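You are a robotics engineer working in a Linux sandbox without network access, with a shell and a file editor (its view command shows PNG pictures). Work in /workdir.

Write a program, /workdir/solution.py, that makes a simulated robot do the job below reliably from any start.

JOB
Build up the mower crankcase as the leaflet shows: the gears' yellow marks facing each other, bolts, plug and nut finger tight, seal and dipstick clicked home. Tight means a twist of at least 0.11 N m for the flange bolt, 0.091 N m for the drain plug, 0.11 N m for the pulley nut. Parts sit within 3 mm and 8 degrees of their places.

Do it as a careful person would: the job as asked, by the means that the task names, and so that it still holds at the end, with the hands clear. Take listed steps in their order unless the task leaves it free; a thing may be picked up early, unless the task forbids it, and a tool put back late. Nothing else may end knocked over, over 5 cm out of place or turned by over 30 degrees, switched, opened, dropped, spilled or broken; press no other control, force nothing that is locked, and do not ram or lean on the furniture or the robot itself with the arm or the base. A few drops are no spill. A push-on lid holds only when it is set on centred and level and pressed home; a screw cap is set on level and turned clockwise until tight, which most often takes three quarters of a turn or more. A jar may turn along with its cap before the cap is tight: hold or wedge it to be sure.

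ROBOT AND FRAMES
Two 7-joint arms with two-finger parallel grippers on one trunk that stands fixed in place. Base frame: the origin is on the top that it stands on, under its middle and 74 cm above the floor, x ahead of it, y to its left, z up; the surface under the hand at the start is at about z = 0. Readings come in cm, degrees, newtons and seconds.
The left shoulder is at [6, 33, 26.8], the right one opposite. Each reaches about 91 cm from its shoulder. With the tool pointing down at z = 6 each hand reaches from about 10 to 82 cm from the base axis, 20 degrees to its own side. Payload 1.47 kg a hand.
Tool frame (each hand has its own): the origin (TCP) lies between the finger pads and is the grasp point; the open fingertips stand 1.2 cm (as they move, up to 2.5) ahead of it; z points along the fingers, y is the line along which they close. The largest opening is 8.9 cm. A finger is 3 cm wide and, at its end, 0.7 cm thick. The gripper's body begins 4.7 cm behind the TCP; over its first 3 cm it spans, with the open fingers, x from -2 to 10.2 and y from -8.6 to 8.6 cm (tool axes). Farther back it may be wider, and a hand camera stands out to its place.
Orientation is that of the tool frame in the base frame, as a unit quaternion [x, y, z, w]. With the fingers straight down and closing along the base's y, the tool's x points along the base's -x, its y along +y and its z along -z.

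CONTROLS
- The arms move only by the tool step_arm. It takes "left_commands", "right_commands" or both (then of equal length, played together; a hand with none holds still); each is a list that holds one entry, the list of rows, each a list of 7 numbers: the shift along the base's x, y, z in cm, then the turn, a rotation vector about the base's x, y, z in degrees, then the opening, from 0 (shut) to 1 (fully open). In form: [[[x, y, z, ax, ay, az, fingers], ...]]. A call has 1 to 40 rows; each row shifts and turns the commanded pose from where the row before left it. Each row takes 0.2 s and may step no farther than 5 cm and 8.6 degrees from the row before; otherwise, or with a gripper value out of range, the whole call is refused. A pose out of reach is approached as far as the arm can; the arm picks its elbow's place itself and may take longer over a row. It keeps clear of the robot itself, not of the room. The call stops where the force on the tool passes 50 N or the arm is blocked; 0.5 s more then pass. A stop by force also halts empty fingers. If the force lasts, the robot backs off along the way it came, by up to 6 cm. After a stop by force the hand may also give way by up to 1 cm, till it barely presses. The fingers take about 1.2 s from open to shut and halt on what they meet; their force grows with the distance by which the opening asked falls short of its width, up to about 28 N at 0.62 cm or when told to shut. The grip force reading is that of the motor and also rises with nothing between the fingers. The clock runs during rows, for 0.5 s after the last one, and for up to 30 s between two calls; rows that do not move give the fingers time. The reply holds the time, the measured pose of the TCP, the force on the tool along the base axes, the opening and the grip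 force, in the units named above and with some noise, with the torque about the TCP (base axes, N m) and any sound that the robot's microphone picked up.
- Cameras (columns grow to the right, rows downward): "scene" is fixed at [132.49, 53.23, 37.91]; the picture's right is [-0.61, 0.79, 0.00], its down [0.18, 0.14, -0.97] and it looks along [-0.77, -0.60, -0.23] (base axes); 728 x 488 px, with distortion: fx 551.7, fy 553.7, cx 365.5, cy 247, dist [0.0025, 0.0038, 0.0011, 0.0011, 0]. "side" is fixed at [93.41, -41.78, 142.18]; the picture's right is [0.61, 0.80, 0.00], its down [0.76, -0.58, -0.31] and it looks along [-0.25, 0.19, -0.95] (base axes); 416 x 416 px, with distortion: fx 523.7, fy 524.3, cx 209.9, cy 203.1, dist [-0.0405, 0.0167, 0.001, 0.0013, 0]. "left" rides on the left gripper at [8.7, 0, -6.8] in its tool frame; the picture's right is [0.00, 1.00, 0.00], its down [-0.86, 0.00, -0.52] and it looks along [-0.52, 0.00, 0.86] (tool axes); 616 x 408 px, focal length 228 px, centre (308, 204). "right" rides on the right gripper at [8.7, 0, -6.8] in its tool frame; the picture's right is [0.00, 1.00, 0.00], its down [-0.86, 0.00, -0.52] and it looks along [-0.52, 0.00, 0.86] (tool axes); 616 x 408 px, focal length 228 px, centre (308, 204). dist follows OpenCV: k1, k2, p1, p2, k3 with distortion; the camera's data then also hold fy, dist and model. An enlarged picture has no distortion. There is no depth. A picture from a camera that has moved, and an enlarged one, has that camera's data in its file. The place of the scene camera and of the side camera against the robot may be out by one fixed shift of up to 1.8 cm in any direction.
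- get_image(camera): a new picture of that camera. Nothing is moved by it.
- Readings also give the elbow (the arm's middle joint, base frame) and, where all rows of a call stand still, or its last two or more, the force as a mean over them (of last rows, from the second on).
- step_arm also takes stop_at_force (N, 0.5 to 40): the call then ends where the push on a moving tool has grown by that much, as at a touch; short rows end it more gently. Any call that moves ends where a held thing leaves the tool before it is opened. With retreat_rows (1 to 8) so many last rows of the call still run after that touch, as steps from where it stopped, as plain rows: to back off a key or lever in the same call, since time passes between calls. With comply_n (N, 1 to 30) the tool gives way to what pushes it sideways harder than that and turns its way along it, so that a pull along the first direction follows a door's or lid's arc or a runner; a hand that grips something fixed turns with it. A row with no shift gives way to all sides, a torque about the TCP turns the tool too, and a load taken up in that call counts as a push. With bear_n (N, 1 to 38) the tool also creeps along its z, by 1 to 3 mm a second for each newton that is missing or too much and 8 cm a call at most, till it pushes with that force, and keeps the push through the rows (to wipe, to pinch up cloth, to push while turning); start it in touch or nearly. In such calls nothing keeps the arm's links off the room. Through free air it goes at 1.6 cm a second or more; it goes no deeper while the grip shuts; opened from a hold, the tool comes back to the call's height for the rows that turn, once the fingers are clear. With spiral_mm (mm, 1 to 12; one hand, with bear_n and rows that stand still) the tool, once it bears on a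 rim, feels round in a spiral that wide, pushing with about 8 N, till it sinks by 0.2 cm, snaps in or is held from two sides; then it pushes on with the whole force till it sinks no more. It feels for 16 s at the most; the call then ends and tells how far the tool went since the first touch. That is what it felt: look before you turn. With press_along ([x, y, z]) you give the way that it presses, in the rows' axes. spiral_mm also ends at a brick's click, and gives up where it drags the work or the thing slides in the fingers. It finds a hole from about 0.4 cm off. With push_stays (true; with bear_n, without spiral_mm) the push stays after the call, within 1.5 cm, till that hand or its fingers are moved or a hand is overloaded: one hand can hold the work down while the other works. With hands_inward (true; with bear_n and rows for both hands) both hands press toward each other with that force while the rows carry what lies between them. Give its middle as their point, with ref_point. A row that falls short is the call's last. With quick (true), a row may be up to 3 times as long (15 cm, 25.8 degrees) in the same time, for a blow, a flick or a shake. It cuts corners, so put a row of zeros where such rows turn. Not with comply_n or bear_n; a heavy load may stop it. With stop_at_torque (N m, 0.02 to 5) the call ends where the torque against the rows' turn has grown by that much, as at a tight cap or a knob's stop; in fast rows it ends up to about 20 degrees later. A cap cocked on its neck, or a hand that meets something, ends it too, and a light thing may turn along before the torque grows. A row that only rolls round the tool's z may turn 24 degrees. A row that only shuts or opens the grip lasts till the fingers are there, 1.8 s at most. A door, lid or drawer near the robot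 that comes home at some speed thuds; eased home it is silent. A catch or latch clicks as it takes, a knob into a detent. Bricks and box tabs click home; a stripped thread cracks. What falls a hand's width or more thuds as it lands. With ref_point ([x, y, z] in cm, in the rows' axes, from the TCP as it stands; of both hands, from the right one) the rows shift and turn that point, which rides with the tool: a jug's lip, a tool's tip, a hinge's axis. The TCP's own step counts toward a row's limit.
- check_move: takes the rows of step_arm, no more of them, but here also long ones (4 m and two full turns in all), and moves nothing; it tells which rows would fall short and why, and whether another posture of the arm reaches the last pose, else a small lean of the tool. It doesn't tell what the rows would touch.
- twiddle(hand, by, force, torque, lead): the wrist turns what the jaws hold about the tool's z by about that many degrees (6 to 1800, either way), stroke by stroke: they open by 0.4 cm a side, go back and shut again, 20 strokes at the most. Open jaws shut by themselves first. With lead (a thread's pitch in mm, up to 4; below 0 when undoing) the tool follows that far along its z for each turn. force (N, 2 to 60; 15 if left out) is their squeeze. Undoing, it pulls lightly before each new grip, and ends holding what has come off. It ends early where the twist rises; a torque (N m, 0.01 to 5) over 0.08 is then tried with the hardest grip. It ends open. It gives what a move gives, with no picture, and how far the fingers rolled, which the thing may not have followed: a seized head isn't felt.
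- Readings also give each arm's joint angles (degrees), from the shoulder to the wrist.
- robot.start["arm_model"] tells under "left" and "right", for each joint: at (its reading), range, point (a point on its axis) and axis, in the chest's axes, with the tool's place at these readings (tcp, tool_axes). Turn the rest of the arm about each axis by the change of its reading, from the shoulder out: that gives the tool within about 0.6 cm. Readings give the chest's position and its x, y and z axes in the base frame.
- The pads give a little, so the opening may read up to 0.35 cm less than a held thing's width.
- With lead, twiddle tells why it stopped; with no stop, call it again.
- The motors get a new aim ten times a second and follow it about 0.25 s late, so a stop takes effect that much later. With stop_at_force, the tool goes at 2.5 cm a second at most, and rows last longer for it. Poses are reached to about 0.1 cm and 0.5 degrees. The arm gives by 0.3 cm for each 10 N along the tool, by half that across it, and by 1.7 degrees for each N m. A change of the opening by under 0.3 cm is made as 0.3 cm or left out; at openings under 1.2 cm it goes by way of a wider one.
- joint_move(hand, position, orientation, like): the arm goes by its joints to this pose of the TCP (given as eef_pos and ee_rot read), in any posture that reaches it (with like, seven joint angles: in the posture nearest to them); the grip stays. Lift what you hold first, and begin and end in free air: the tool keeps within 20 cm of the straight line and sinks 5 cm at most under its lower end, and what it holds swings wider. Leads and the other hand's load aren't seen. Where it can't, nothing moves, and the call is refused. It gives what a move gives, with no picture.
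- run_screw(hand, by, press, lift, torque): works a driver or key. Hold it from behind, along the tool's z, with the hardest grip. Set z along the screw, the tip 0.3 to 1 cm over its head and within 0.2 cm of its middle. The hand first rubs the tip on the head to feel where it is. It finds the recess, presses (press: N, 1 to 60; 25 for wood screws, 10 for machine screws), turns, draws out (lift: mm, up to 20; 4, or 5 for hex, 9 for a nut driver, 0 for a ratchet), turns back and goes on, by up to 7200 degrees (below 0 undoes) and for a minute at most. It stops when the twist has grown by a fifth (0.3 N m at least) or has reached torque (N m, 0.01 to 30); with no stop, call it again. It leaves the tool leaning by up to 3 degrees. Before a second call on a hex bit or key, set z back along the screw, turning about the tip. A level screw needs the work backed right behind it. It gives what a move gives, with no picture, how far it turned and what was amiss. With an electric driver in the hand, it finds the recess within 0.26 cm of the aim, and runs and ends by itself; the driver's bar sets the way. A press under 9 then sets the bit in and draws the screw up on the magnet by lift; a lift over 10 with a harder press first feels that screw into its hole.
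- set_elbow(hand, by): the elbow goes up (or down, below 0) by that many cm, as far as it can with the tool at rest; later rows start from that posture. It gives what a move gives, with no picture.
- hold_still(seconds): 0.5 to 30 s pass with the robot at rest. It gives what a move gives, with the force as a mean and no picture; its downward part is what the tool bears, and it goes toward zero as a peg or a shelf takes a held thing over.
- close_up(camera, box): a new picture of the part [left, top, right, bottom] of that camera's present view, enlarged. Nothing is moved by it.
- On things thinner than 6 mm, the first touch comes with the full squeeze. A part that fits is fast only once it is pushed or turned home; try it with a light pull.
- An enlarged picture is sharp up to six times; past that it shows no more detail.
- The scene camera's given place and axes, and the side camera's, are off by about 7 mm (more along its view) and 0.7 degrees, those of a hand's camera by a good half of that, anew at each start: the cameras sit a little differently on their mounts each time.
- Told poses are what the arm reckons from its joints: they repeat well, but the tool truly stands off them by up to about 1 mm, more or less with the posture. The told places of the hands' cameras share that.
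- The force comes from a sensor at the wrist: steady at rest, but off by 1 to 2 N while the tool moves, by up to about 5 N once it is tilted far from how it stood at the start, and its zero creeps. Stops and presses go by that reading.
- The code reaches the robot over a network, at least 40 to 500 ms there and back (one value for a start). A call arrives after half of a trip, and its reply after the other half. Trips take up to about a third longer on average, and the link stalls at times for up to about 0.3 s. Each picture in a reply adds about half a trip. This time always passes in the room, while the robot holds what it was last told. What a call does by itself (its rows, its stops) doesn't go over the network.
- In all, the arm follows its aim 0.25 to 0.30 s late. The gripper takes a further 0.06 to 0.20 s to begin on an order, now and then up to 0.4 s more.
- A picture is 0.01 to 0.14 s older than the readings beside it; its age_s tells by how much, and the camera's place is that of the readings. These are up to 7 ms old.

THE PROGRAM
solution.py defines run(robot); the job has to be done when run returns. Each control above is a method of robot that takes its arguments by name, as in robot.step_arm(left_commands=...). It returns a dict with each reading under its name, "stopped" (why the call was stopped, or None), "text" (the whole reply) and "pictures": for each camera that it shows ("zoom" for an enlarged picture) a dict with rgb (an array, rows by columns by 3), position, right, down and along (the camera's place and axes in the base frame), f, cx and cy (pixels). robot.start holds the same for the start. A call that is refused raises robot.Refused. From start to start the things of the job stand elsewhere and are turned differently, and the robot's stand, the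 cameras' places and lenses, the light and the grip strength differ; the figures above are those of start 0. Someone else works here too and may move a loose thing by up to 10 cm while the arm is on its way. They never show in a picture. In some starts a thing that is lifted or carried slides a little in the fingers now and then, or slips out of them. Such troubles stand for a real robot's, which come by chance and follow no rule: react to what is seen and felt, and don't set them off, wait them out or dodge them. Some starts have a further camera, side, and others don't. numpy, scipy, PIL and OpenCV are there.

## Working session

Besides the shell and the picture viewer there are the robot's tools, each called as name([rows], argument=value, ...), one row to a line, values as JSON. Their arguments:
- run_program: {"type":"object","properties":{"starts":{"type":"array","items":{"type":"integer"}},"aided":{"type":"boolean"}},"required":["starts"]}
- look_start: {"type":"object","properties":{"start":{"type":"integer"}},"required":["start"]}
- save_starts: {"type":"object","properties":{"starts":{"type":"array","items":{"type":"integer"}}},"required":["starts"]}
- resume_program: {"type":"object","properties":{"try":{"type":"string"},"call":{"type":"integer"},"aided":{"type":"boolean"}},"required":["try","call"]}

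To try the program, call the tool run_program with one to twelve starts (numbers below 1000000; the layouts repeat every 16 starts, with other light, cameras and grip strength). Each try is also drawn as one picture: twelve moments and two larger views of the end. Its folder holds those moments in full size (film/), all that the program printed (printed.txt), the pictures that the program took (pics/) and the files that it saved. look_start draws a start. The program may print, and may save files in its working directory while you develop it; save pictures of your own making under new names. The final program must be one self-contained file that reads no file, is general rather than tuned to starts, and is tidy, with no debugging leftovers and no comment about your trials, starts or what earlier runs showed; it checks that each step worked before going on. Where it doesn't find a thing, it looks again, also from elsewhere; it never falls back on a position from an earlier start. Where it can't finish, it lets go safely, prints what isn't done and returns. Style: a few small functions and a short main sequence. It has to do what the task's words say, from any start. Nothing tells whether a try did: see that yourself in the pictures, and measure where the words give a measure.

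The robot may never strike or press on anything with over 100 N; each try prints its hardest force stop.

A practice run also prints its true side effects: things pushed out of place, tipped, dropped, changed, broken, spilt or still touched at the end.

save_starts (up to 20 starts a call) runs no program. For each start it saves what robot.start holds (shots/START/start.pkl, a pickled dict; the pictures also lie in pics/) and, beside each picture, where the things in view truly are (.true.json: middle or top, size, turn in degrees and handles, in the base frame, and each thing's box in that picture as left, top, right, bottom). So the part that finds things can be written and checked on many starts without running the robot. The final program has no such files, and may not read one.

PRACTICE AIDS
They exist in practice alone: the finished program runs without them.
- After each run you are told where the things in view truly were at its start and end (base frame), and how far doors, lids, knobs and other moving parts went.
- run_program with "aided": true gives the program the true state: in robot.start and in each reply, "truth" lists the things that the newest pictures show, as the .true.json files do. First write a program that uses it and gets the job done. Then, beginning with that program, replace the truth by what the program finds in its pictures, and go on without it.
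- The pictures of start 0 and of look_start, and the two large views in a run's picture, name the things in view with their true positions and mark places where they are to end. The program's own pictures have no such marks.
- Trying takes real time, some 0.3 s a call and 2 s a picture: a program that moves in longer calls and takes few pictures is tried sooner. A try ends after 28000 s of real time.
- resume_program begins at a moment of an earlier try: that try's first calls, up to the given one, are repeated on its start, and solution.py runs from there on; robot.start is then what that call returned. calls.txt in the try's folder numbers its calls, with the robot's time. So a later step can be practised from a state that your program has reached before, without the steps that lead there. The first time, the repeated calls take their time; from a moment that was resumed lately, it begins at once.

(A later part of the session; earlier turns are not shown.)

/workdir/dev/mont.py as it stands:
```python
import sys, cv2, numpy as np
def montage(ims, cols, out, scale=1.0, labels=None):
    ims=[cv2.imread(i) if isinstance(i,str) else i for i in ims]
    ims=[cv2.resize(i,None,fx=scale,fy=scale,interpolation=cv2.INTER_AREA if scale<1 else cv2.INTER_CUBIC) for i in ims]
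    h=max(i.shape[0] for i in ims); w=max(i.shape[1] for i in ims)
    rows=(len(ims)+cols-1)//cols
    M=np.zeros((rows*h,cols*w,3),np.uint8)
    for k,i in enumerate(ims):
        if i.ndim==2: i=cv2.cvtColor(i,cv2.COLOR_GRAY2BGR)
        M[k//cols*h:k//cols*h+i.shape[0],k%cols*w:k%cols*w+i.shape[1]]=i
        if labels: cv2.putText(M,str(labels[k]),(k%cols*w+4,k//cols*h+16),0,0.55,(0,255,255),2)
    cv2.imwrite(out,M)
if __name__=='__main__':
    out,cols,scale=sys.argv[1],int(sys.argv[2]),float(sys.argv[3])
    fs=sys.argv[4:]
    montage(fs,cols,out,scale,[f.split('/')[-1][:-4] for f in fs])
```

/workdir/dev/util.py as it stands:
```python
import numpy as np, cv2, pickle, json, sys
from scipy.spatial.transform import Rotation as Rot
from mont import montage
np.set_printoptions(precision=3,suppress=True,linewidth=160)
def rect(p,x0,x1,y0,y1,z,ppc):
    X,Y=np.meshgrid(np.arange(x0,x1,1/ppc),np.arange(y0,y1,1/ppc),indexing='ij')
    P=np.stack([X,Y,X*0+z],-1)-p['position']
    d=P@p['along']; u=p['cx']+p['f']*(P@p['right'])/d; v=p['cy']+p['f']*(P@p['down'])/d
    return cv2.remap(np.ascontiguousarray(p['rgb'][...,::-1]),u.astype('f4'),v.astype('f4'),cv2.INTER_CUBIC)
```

View /tmp/m.png

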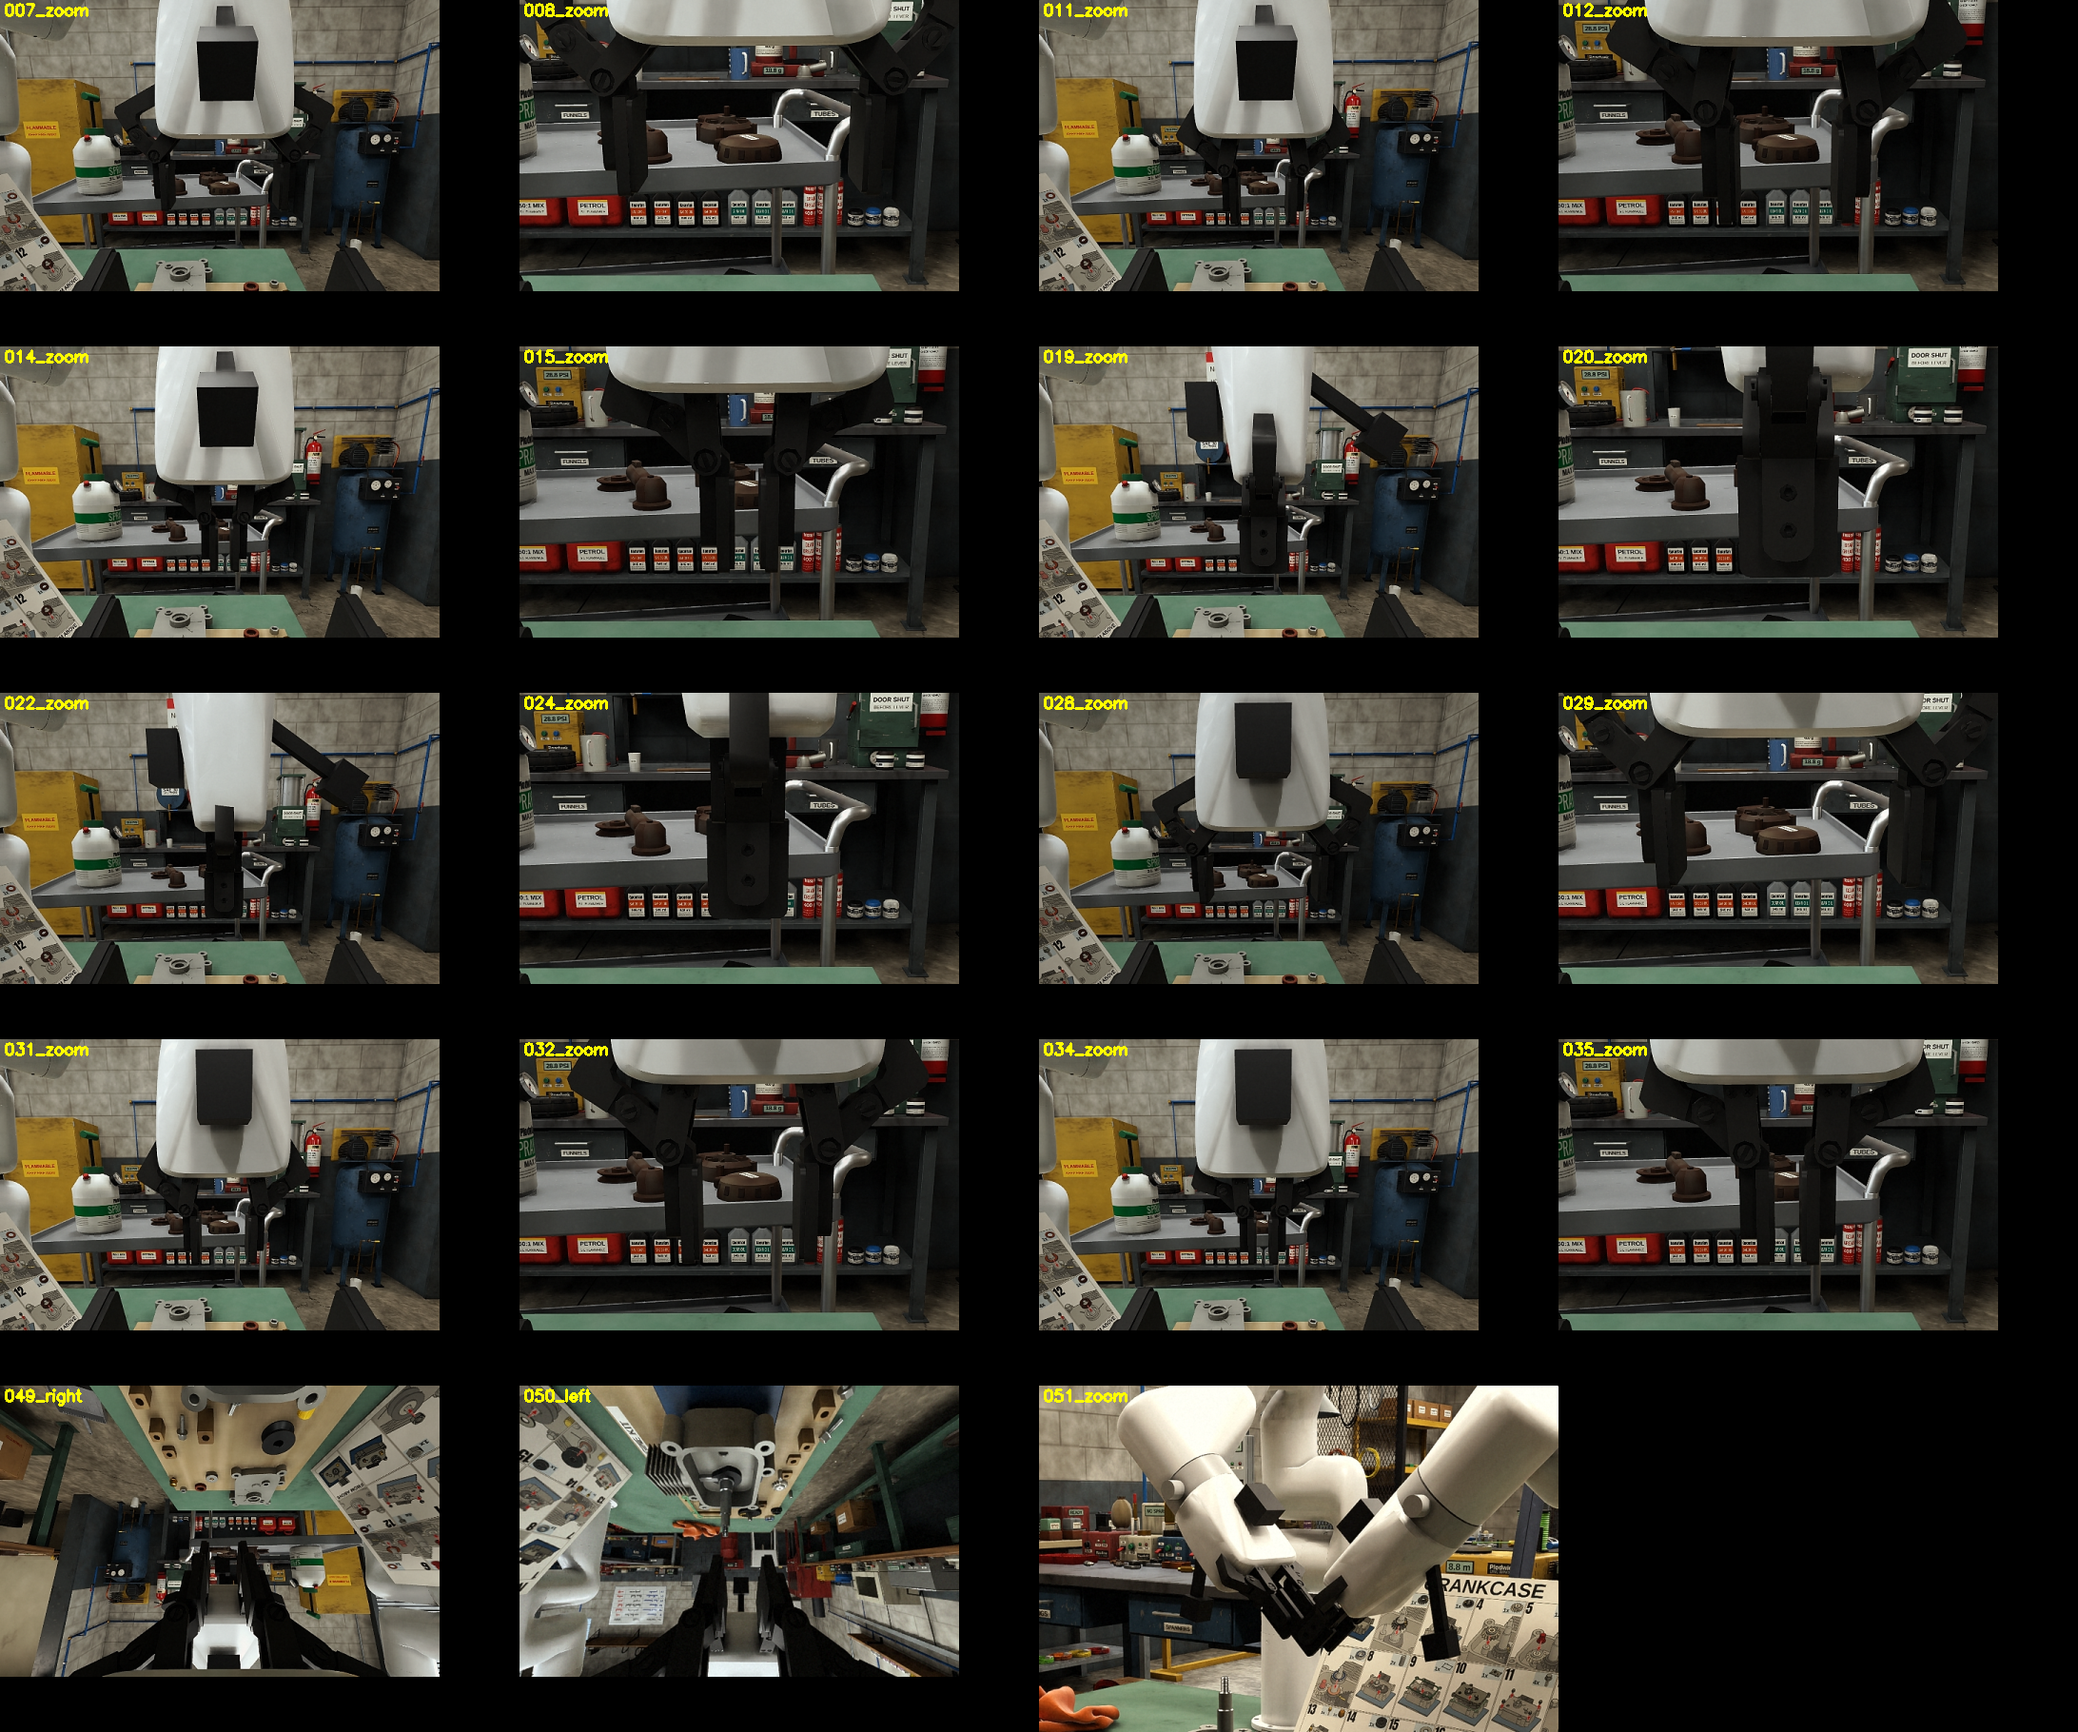

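```bash
cd /workdir/dev && cat > /tmp/g.py <<'EOF'
import sys; sys.path.insert(0,'/workdir/dev')
from util import *
log=pickle.load(open('/workdir/runs/007_start0/log.pkl','rb'))
def plane(p,O,ex,ez,xr,zr,ppc):
    X,Z=np.meshgrid(np.arange(*xr,1/ppc),np.arange(*zr,1/ppc))
    P=O+X[...,None]*ex+Z[...,None]*ez-p['position']
    d=P@p['along']; u=p['cx']+p['f']*(P@p['right'])/d; v=p['cy']+p['f']*(P@p['down'])/d
    im=cv2.remap(np.ascontiguousarray(p['rgb'][...,::-1]),u.astype('f4'),v.astype('f4'),cv2.INTER_CUBIC)
    im=(255*(im/255.)**.45).astype('u1')
    for x in range(int(xr[0]),int(xr[1])+1): cv2.line(im,(int((x-xr[0])*ppc),0),(int((x-xr[0])*ppc),9999),(0,0,255) if x==0 else (0,200,0),1)
    for z in range(int(zr[0]),int(zr[1])+1): cv2.line(im,(0,int((z-zr[0])*ppc)),(9999,int((z-zr[0])*ppc)),(0,0,255) if z==0 else (0,200,0),1)
    return im
ims=[]
for i in (1,3,5,11,13,15):
    p=log[i]; pos,R,g=p['other']; s=np.sign((np.array(p['position'])-pos)@R[:,0])
    ims.append(plane(p,pos+R[:,0]*1.5*s,R[:,1],R[:,2],(-8,8),(-7,4),40)); print(g)
p=log[9]; pos,R,g=p['other']; s=np.sign((np.array(p['position'])-pos)@R[:,1])
ims.append(plane(p,pos+R[:,1]*(g/2+.6)*s,R[:,0],R[:,2],(-8,8),(-7,4),40))
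p=log[8]; pos,R,g=p['other']
ims.append(plane(p,pos,R[:,0],R[:,2],(-10,12),(-16,4),22))
p=log[12]; pos,R,g=p['other']
ims.append(plane(p,pos,R[:,1],R[:,2],(-10,12),(-16,4),22))
montage(ims,3,'/tmp/m.png')
EOF
python3 /tmp/g.py
```

```text
8.88
4.03
1.06
8.88
3.96
1.09
```

View /tmp/m.png

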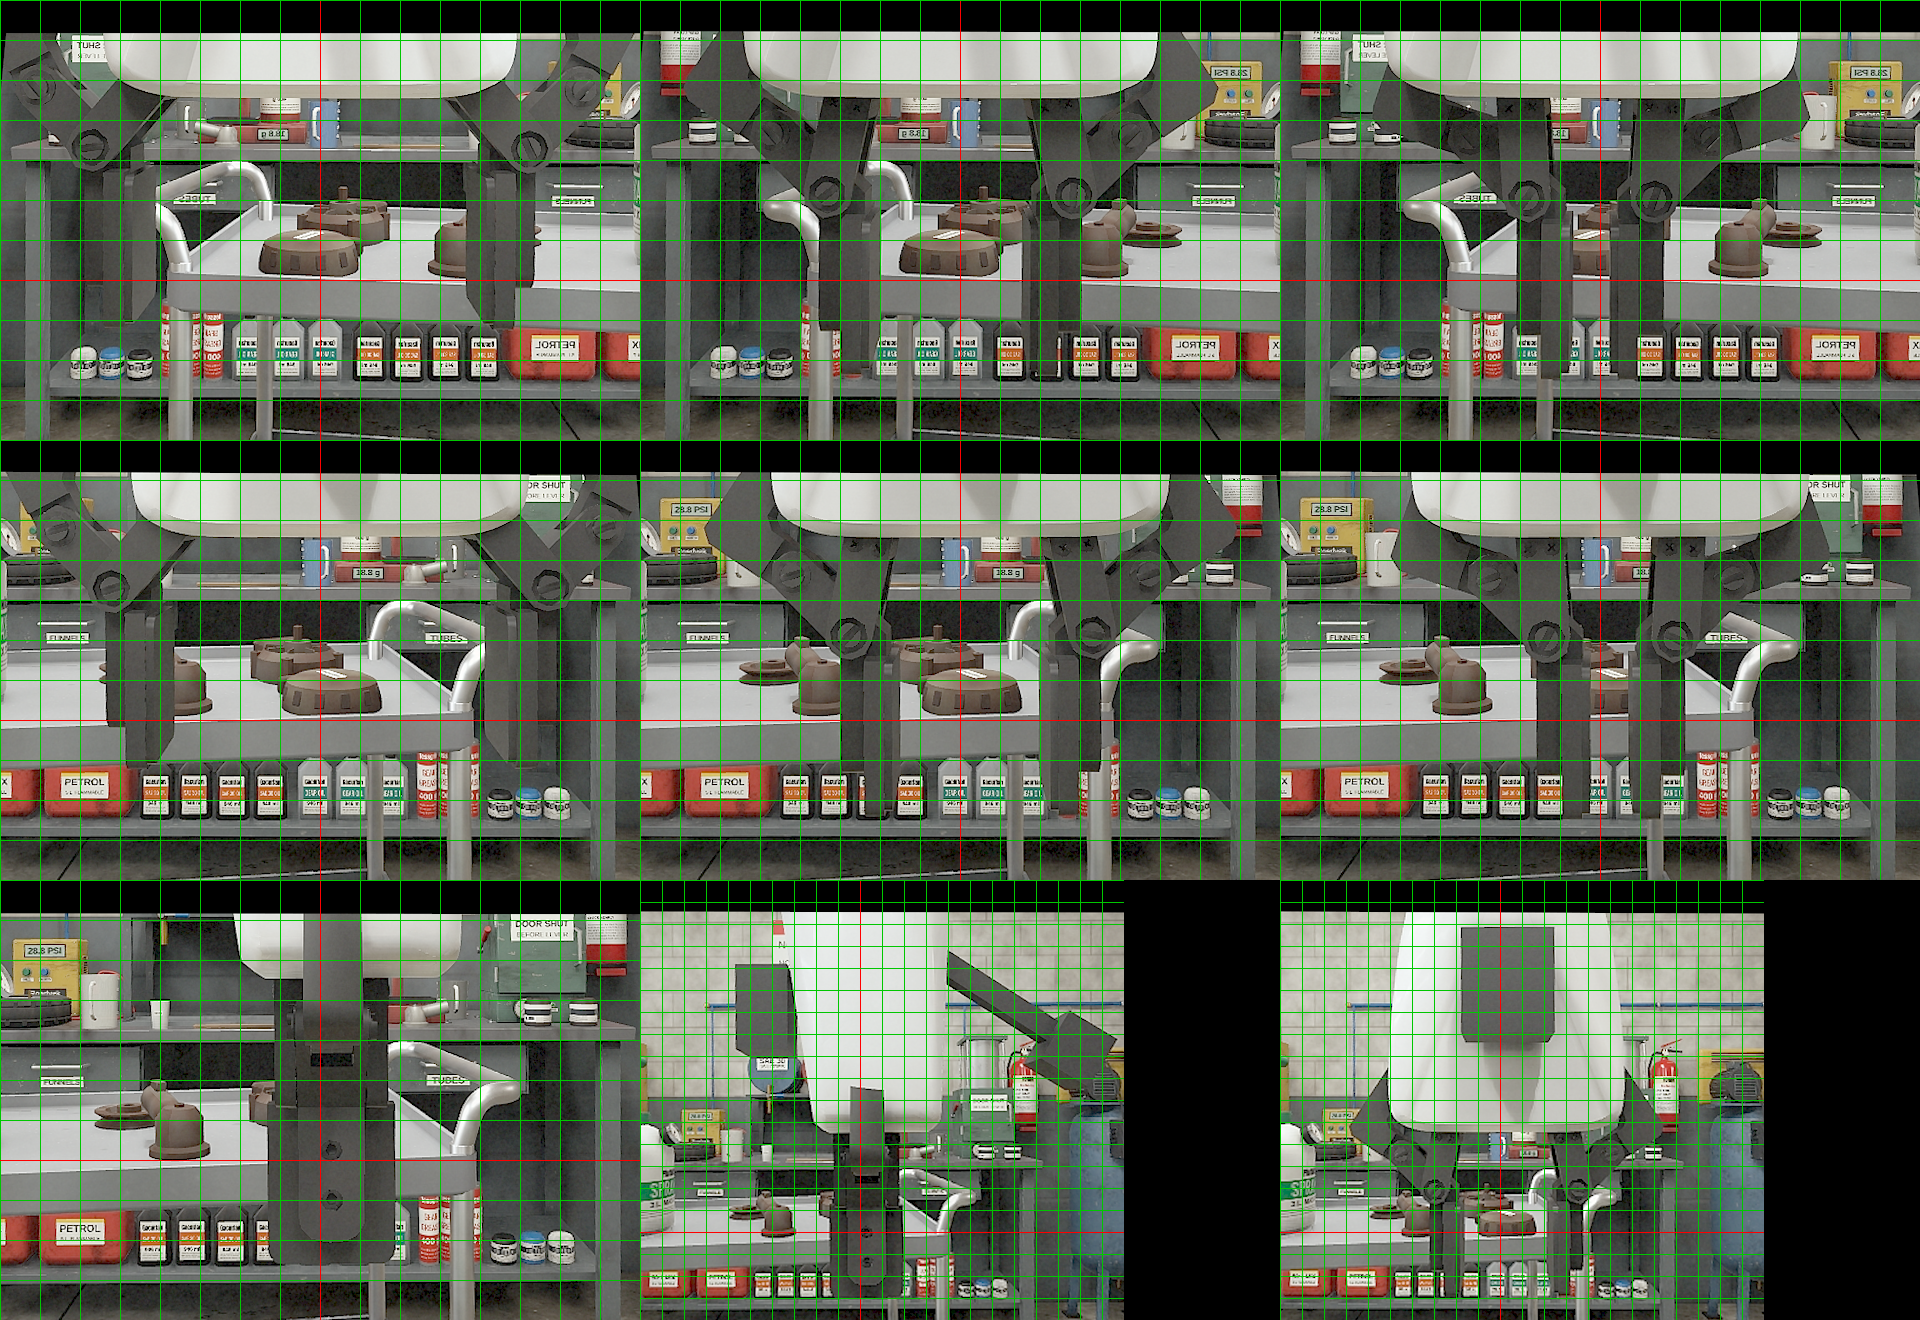

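```bash
cd /workdir/dev
cat > /tmp/g.py <<'EOF'
import sys; sys.path.insert(0,'/workdir/dev')
from util import *
log=pickle.load(open('/workdir/runs/003_start0/log.pkl','rb'))
print([(i,p['tag']) for i,p in enumerate(log)])
sel=[i for i,p in enumerate(log) if p['tag'] in ('cover','pulley','bolt','dip','seal','nut','plug')]
montage([np.ascontiguousarray(log[i]['rgb'][...,::-1]) for i in sel],4,'/tmp/m.png',.85,[f"{i} {log[i]['tag']}" for i in sel])
sel=[i for i,p in enumerate(log) if p['tag'] in ('cg','cam','gov','spool','tw','bear','dowel','gasket','pw')]
montage([np.ascontiguousarray(log[i]['rgb'][...,::-1]) for i in sel],4,'/tmp/m2.png',.85,[f"{i} {log[i]['tag']}" for i in sel])
EOF
python3 /tmp/g.py
```

```text
[(0, 'case'), (1, 'case'), (2, 'crank'), (3, 'case2'), (4, 'case2'), (5, 'case'), (6, 'case'), (7, 'crank'), (8, 'case'), (9, 'case'), (10, 'crank'), (11, 'cover'), (12, 'pulley'), (13, 'pulley'), (14, 'pw'), (15, 'pw'), (16, 'bolt'), (17, 'bolt'), (18, 'dip'), (19, 'dip'), (20, 'seal'), (21, 'seal'), (22, 'nut'), (23, 'nut'), (24, 'plug'), (25, 'plug'), (26, 'bolt'), (27, 'bolt'), (28, 'cg'), (29, 'cg'), (30, 'cam'), (31, 'cam'), (32, 'gov'), (33, 'gov'), (34, 'spool'), (35, 'spool'), (36, 'tw'), (37, 'tw'), (38, 'bear'), (39, 'bear'), (40, 'dowel'), (41, 'dowel'), (42, 'gasket')]
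```

View /tmp/m.png

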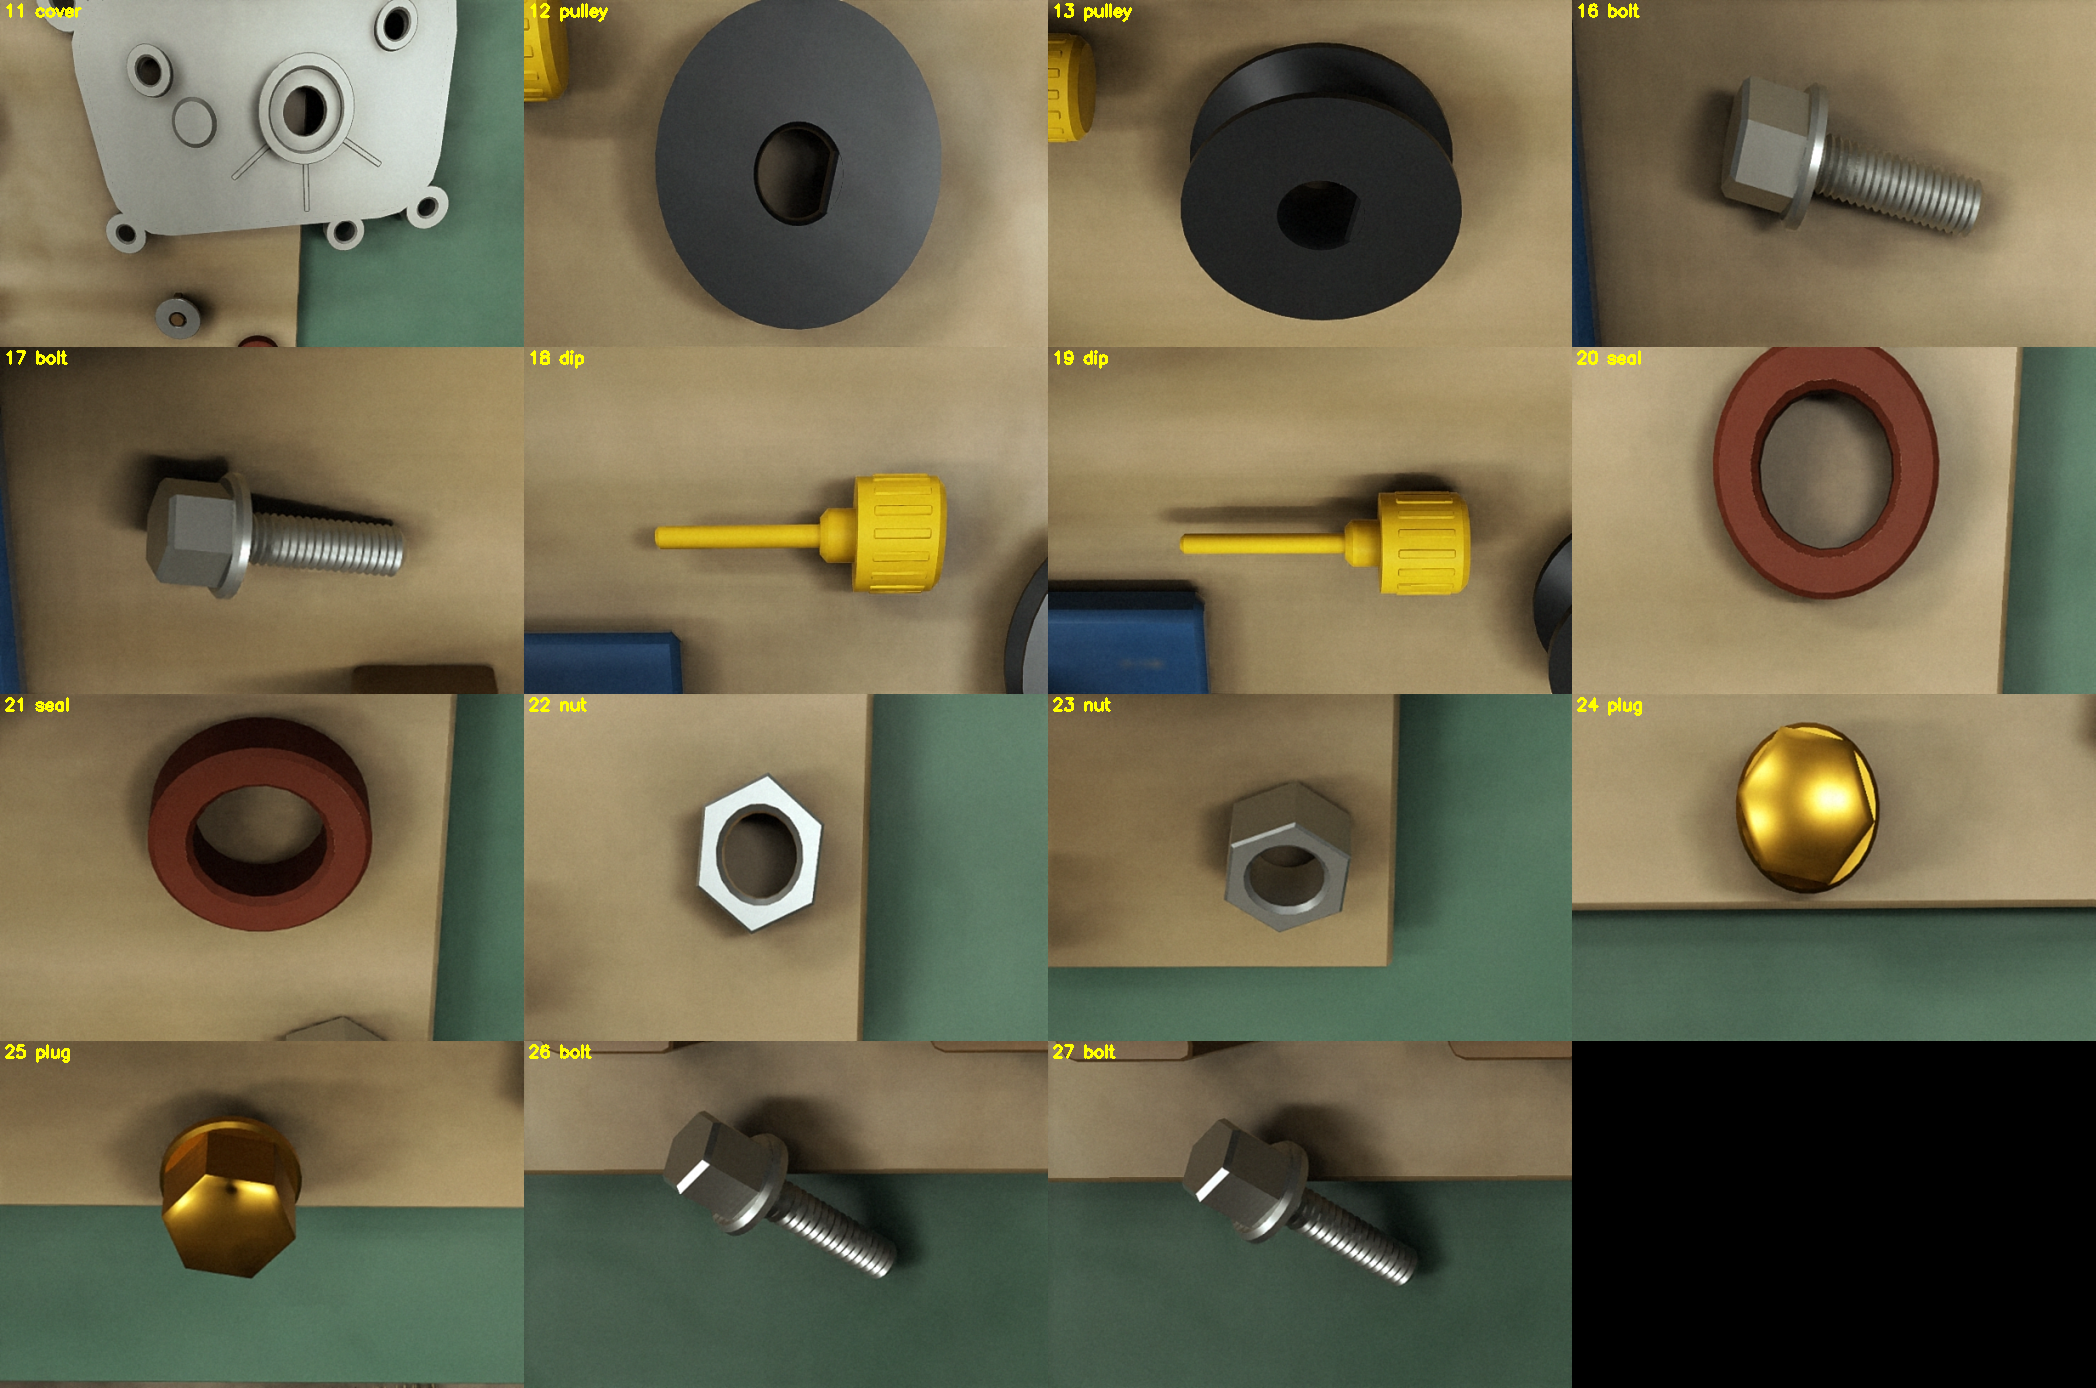

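View /tmp/m2.png

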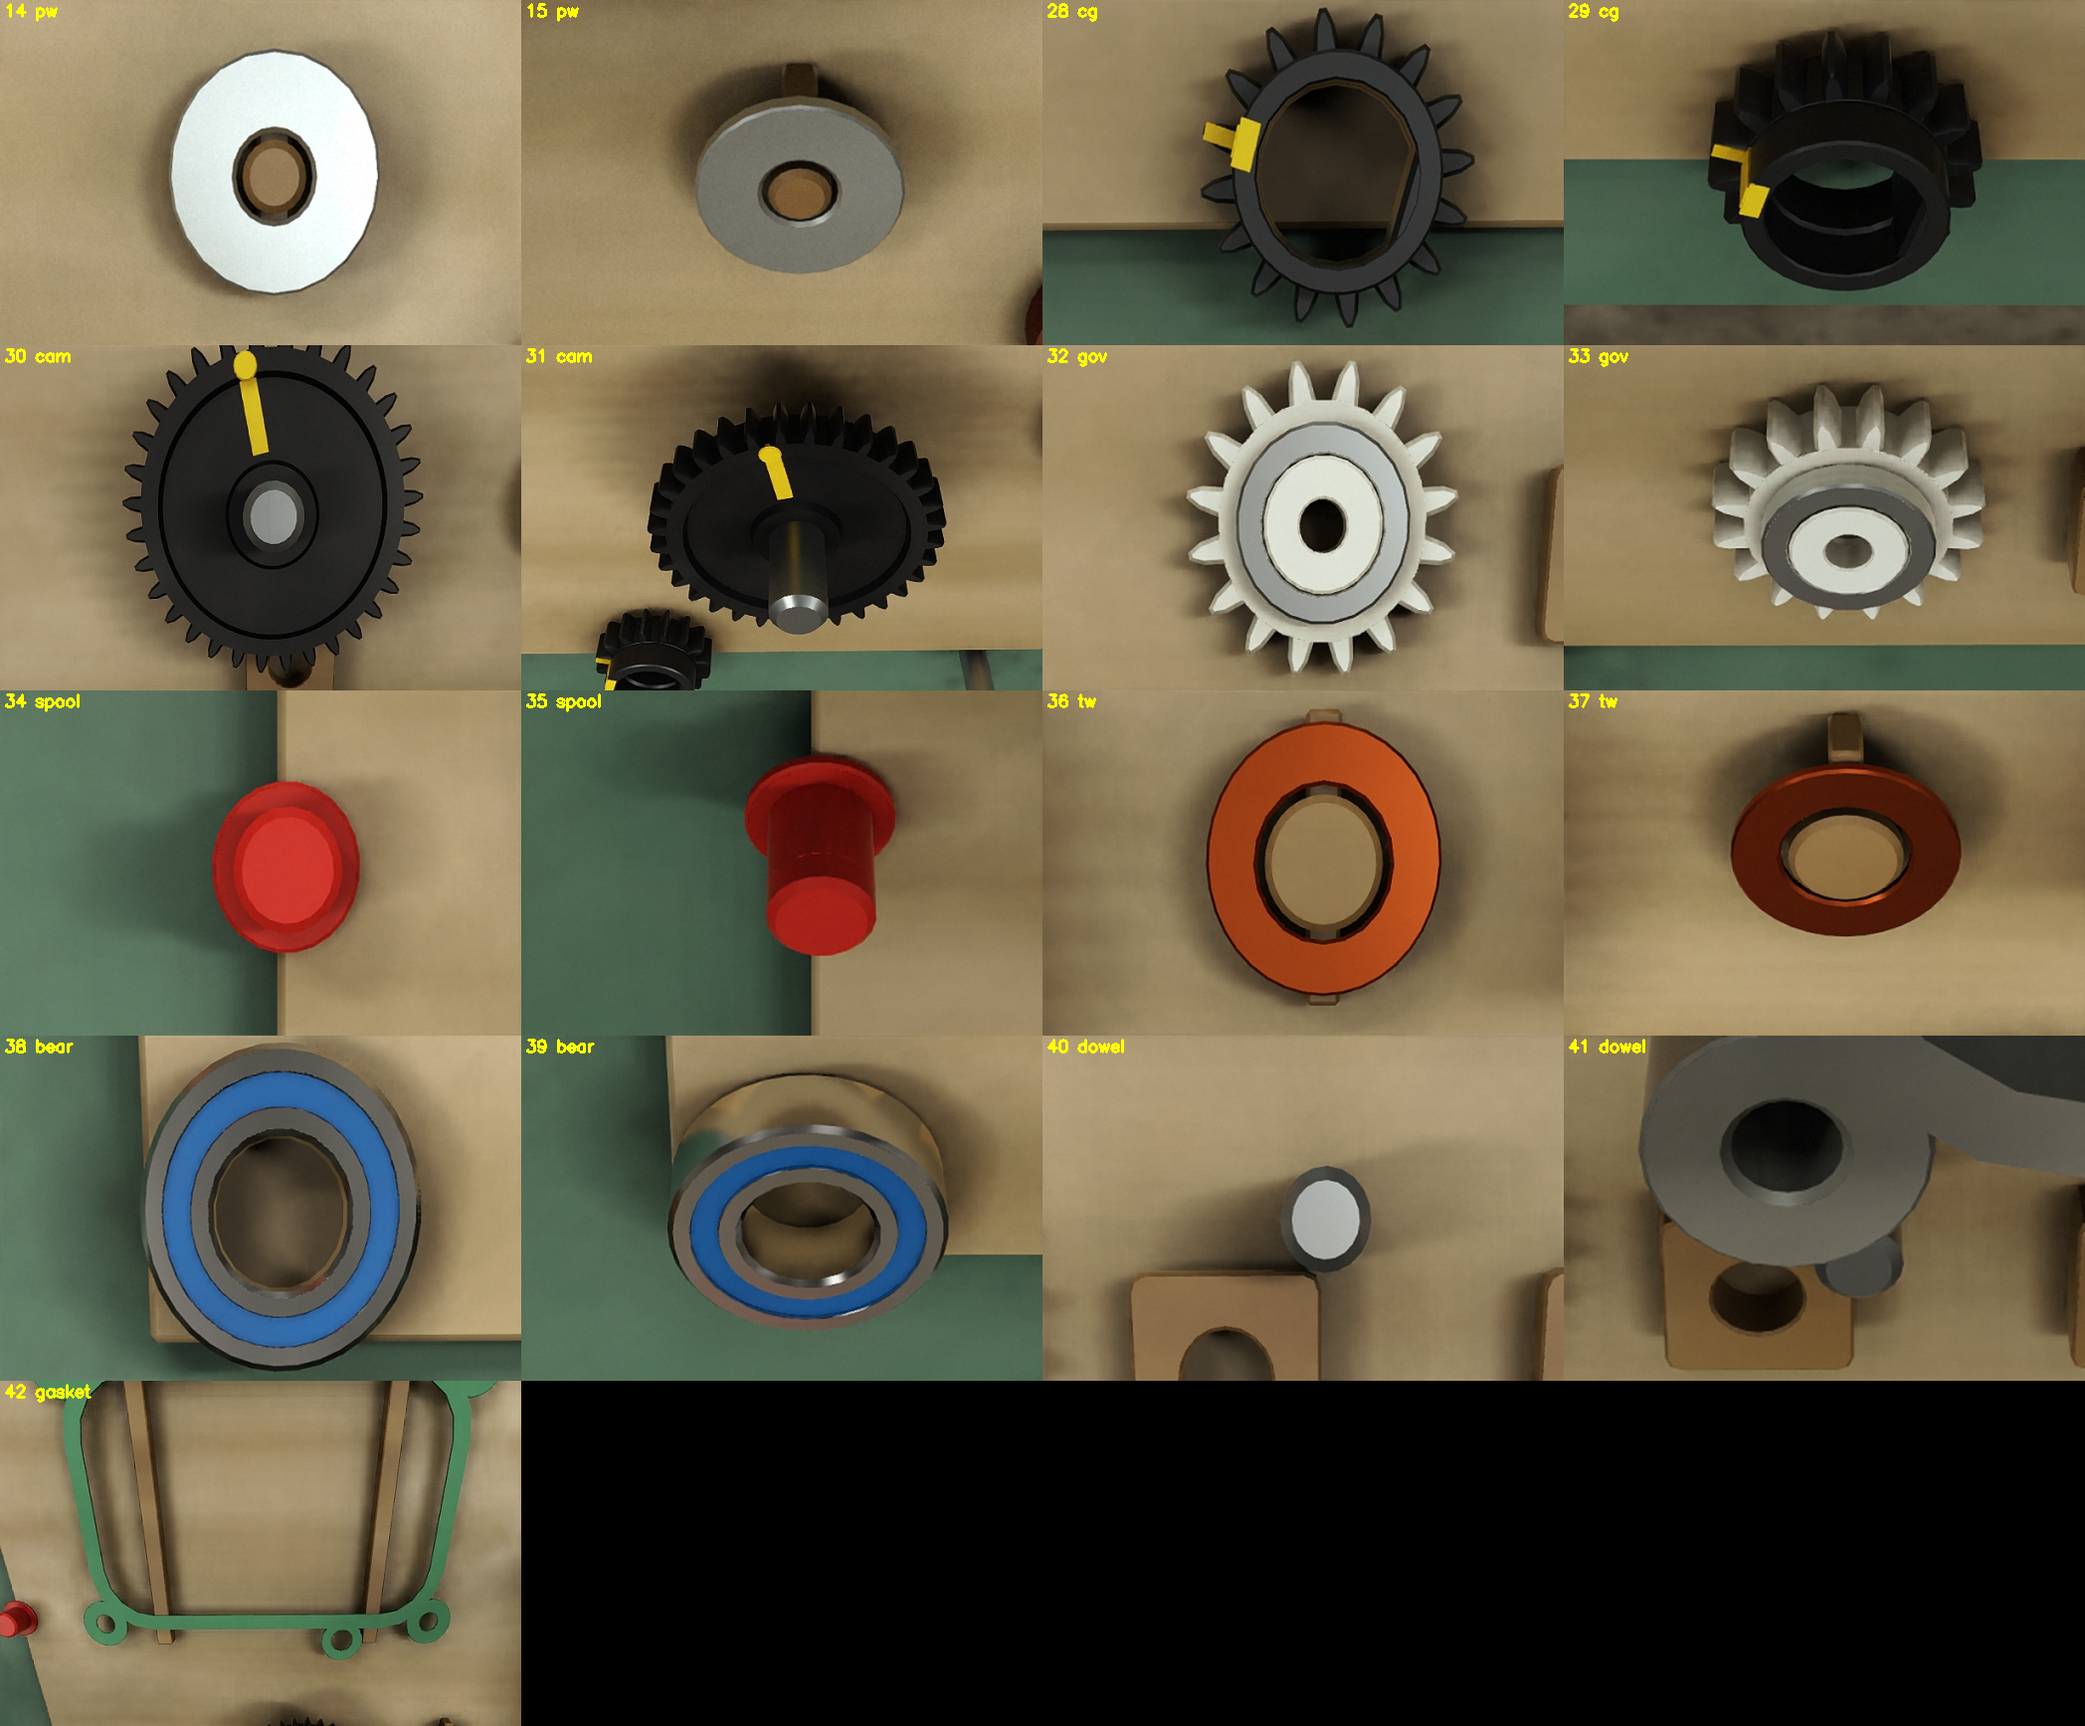

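```bash
cd /workdir/dev && cat > /tmp/g.py <<'EOF'
import sys; sys.path.insert(0,'/workdir/dev')
from util import *
log=pickle.load(open('/workdir/data/survey1.pkl','rb'))
for p in log: print(p['tag'],p['hand'],np.round(p['pos'],1),np.round(p['position'],1),p['f'],p['cx'],p['cy'])
t=json.load(open('/workdir/shots/1/pics/000_scene.true.json'))
print(str(t)[:900])
EOF
python3 /tmp/g.py
```

```text
cal left [49. 10. 24.] [40.2  9.9 30.8] 584.2 310.6 341.3
cal left [49.  10.1 24. ] [48.9  1.3 30.8] 464.3 307.0 334.6
cal left [49. 10. 24.] [57.6  9.8 30.8] 584.2 308.0 341.3
cal left [49.  10.  23.9] [48.9 18.4 30.8] 466.6 308.0 332.1
cal left [49.  24.9 30.1] [57.6 24.9 36.9] 697.5 -91.9 410.9
tile left [55. 22. 32.] [61.6 21.8 40.9] 682.8 309.5 402.0
tile left [35.  22.  31.9] [41.6 21.9 40.8] 677.8 306.5 402.0
tile left [34.9 45.  32. ] [41.5 44.8 40.8] 682.8 308.0 405.0
tile left [54.  45.  32.1] [60.5 44.9 41. ] 682.8 309.5 405.0
cal right [49.1 10.  24. ] [40.4 10.1 30.7] 579.3 310.5 344.0
cal right [48.9 10.  24.1] [48.9 18.7 30.8] 466.6 302.9 334.2
cal right [49.1 10.  24. ] [57.7 10.  30.8] 584.2 310.6 341.3
cal right [48.9 10.1 24. ] [48.9  1.5 30.8] 464.3 309.0 334.6
cal right [49.  -5.2 30. ] [57.6 -5.  36.8] 694.1 713.6 405.3
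tile right [55.1 -2.  32.1] [61.7 -1.9 40.8] 682.8 306.5 408.0
tile right [35.  -2.1 31.9] [41.5 -2.  40.8] 682.8 309.5 402.0
tile right [ 35. -25.  32.] [ 41.5 -24.8  40.8] 687.9 306.5 402.0
tile right [ 54. -25.  32.] [ 60.6 -24.9  40.8] 682.8 311.0 405.0
{'time_s': 0.0, 'things': [{'name': 'crank gear', 'centre': [63.2, -25.5, 1.9], 'size': [4.0, 4.0, 1.8], 'yaw': 104.0, 'tilt': 0, 'foot_top_z': [1.0, 2.8], 'box': [258, 191, 275, 204]}, {'name': 'camshaft', 'centre': [59.0, -15.0, 4.2], 'size': [7.6, 7.6, 6.0], 'yaw': 90.0, 'tilt': 0, 'foot_top_z': [1.2, 7.2], 'box': [281, 187, 317, 211]}, {'name': 'governor gear', 'centre': [63.2, -6.7, 1.7], 'size': [3.9, 3.9, 1.4], 'yaw': -109.0, 'tilt': 0, 'foot_top_z': [1.0, 2.4], 'box': [286, 226, 305, 239]}, {'name': 'governor spool', 'centre': [46.0, -29.5, 1.9], 'size': [1.8, 1.8, 1.8], 'yaw': 19.0, 'tilt': 0, 'foot_top_z': [1.0, 2.8], 'box': [324, 173, 331, 182]}, {'name': 'thrust washer', 'centre': [54.5, -6.5, 2.0], 'size': [3.4, 3.4, 0.2], 'yaw': 90.0, 'tilt': 0, 'foot_top_z': [1.9, 2.1], 'box': [326, 218, 342, 225]}, {'name': 'crank bearing', 'centre': [55.0, -30.8, 1.6], 'size': [4.0, 4.0,
```

```bash
cd /workdir/dev && cat >> util.py <<'EOF'
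def plane(p,O,ex,ez,xr,zr,ppc,gamma=.7,grid=1):
    """picture resampled on the plane O+a*ex+b*ez (a to the right, b down) with a 1 cm grid"""
    O,ex,ez=[np.asarray(v,float) for v in (O,ex,ez)]
    X,Z=np.meshgrid(np.arange(*xr,1/ppc),np.arange(*zr,1/ppc))
    P=O+X[...,None]*ex+Z[...,None]*ez-p['position']
    d=P@p['along']; u=p['cx']+p['f']*(P@p['right'])/d; v=p['cy']+p['f']*(P@p['down'])/d
    im=cv2.remap(np.ascontiguousarray(p['rgb'][...,::-1]),u.astype('f4'),v.astype('f4'),cv2.INTER_CUBIC)
    im=(255*(im/255.)**gamma).astype('u1'); g=im.copy()
    if grid:
        for x in np.arange(np.ceil(xr[0]),xr[1],grid): cv2.line(g,(int(round((x-xr[0])*ppc)),0),(int(round((x-xr[0])*ppc)),9999),(0,0,255) if abs(x)<1e-6 else (0,200,0),1)
        for z in np.arange(np.ceil(zr[0]),zr[1],grid): cv2.line(g,(0,int(round((z-zr[0])*ppc))),(9999,int(round((z-zr[0])*ppc))),(0,0,255) if abs(z)<1e-6 else (0,200,0),1)
    return cv2.addWeighted(im,.55,g,.45,0)
EOF
cat > /tmp/g.py <<'EOF'
import sys; sys.path.insert(0,'/workdir/dev')
from util import *
log=pickle.load(open('/workdir/data/survey1.pkl','rb'))
ims=[plane(log[i],[49,10,8],[0,1,0],[1,0,0],(-10.5,10.5),(-9,8),45) for i in range(4)]
montage(ims,2,'/tmp/m.png')
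EOF
python3 /tmp/g.py
```

```text
(no output)
```

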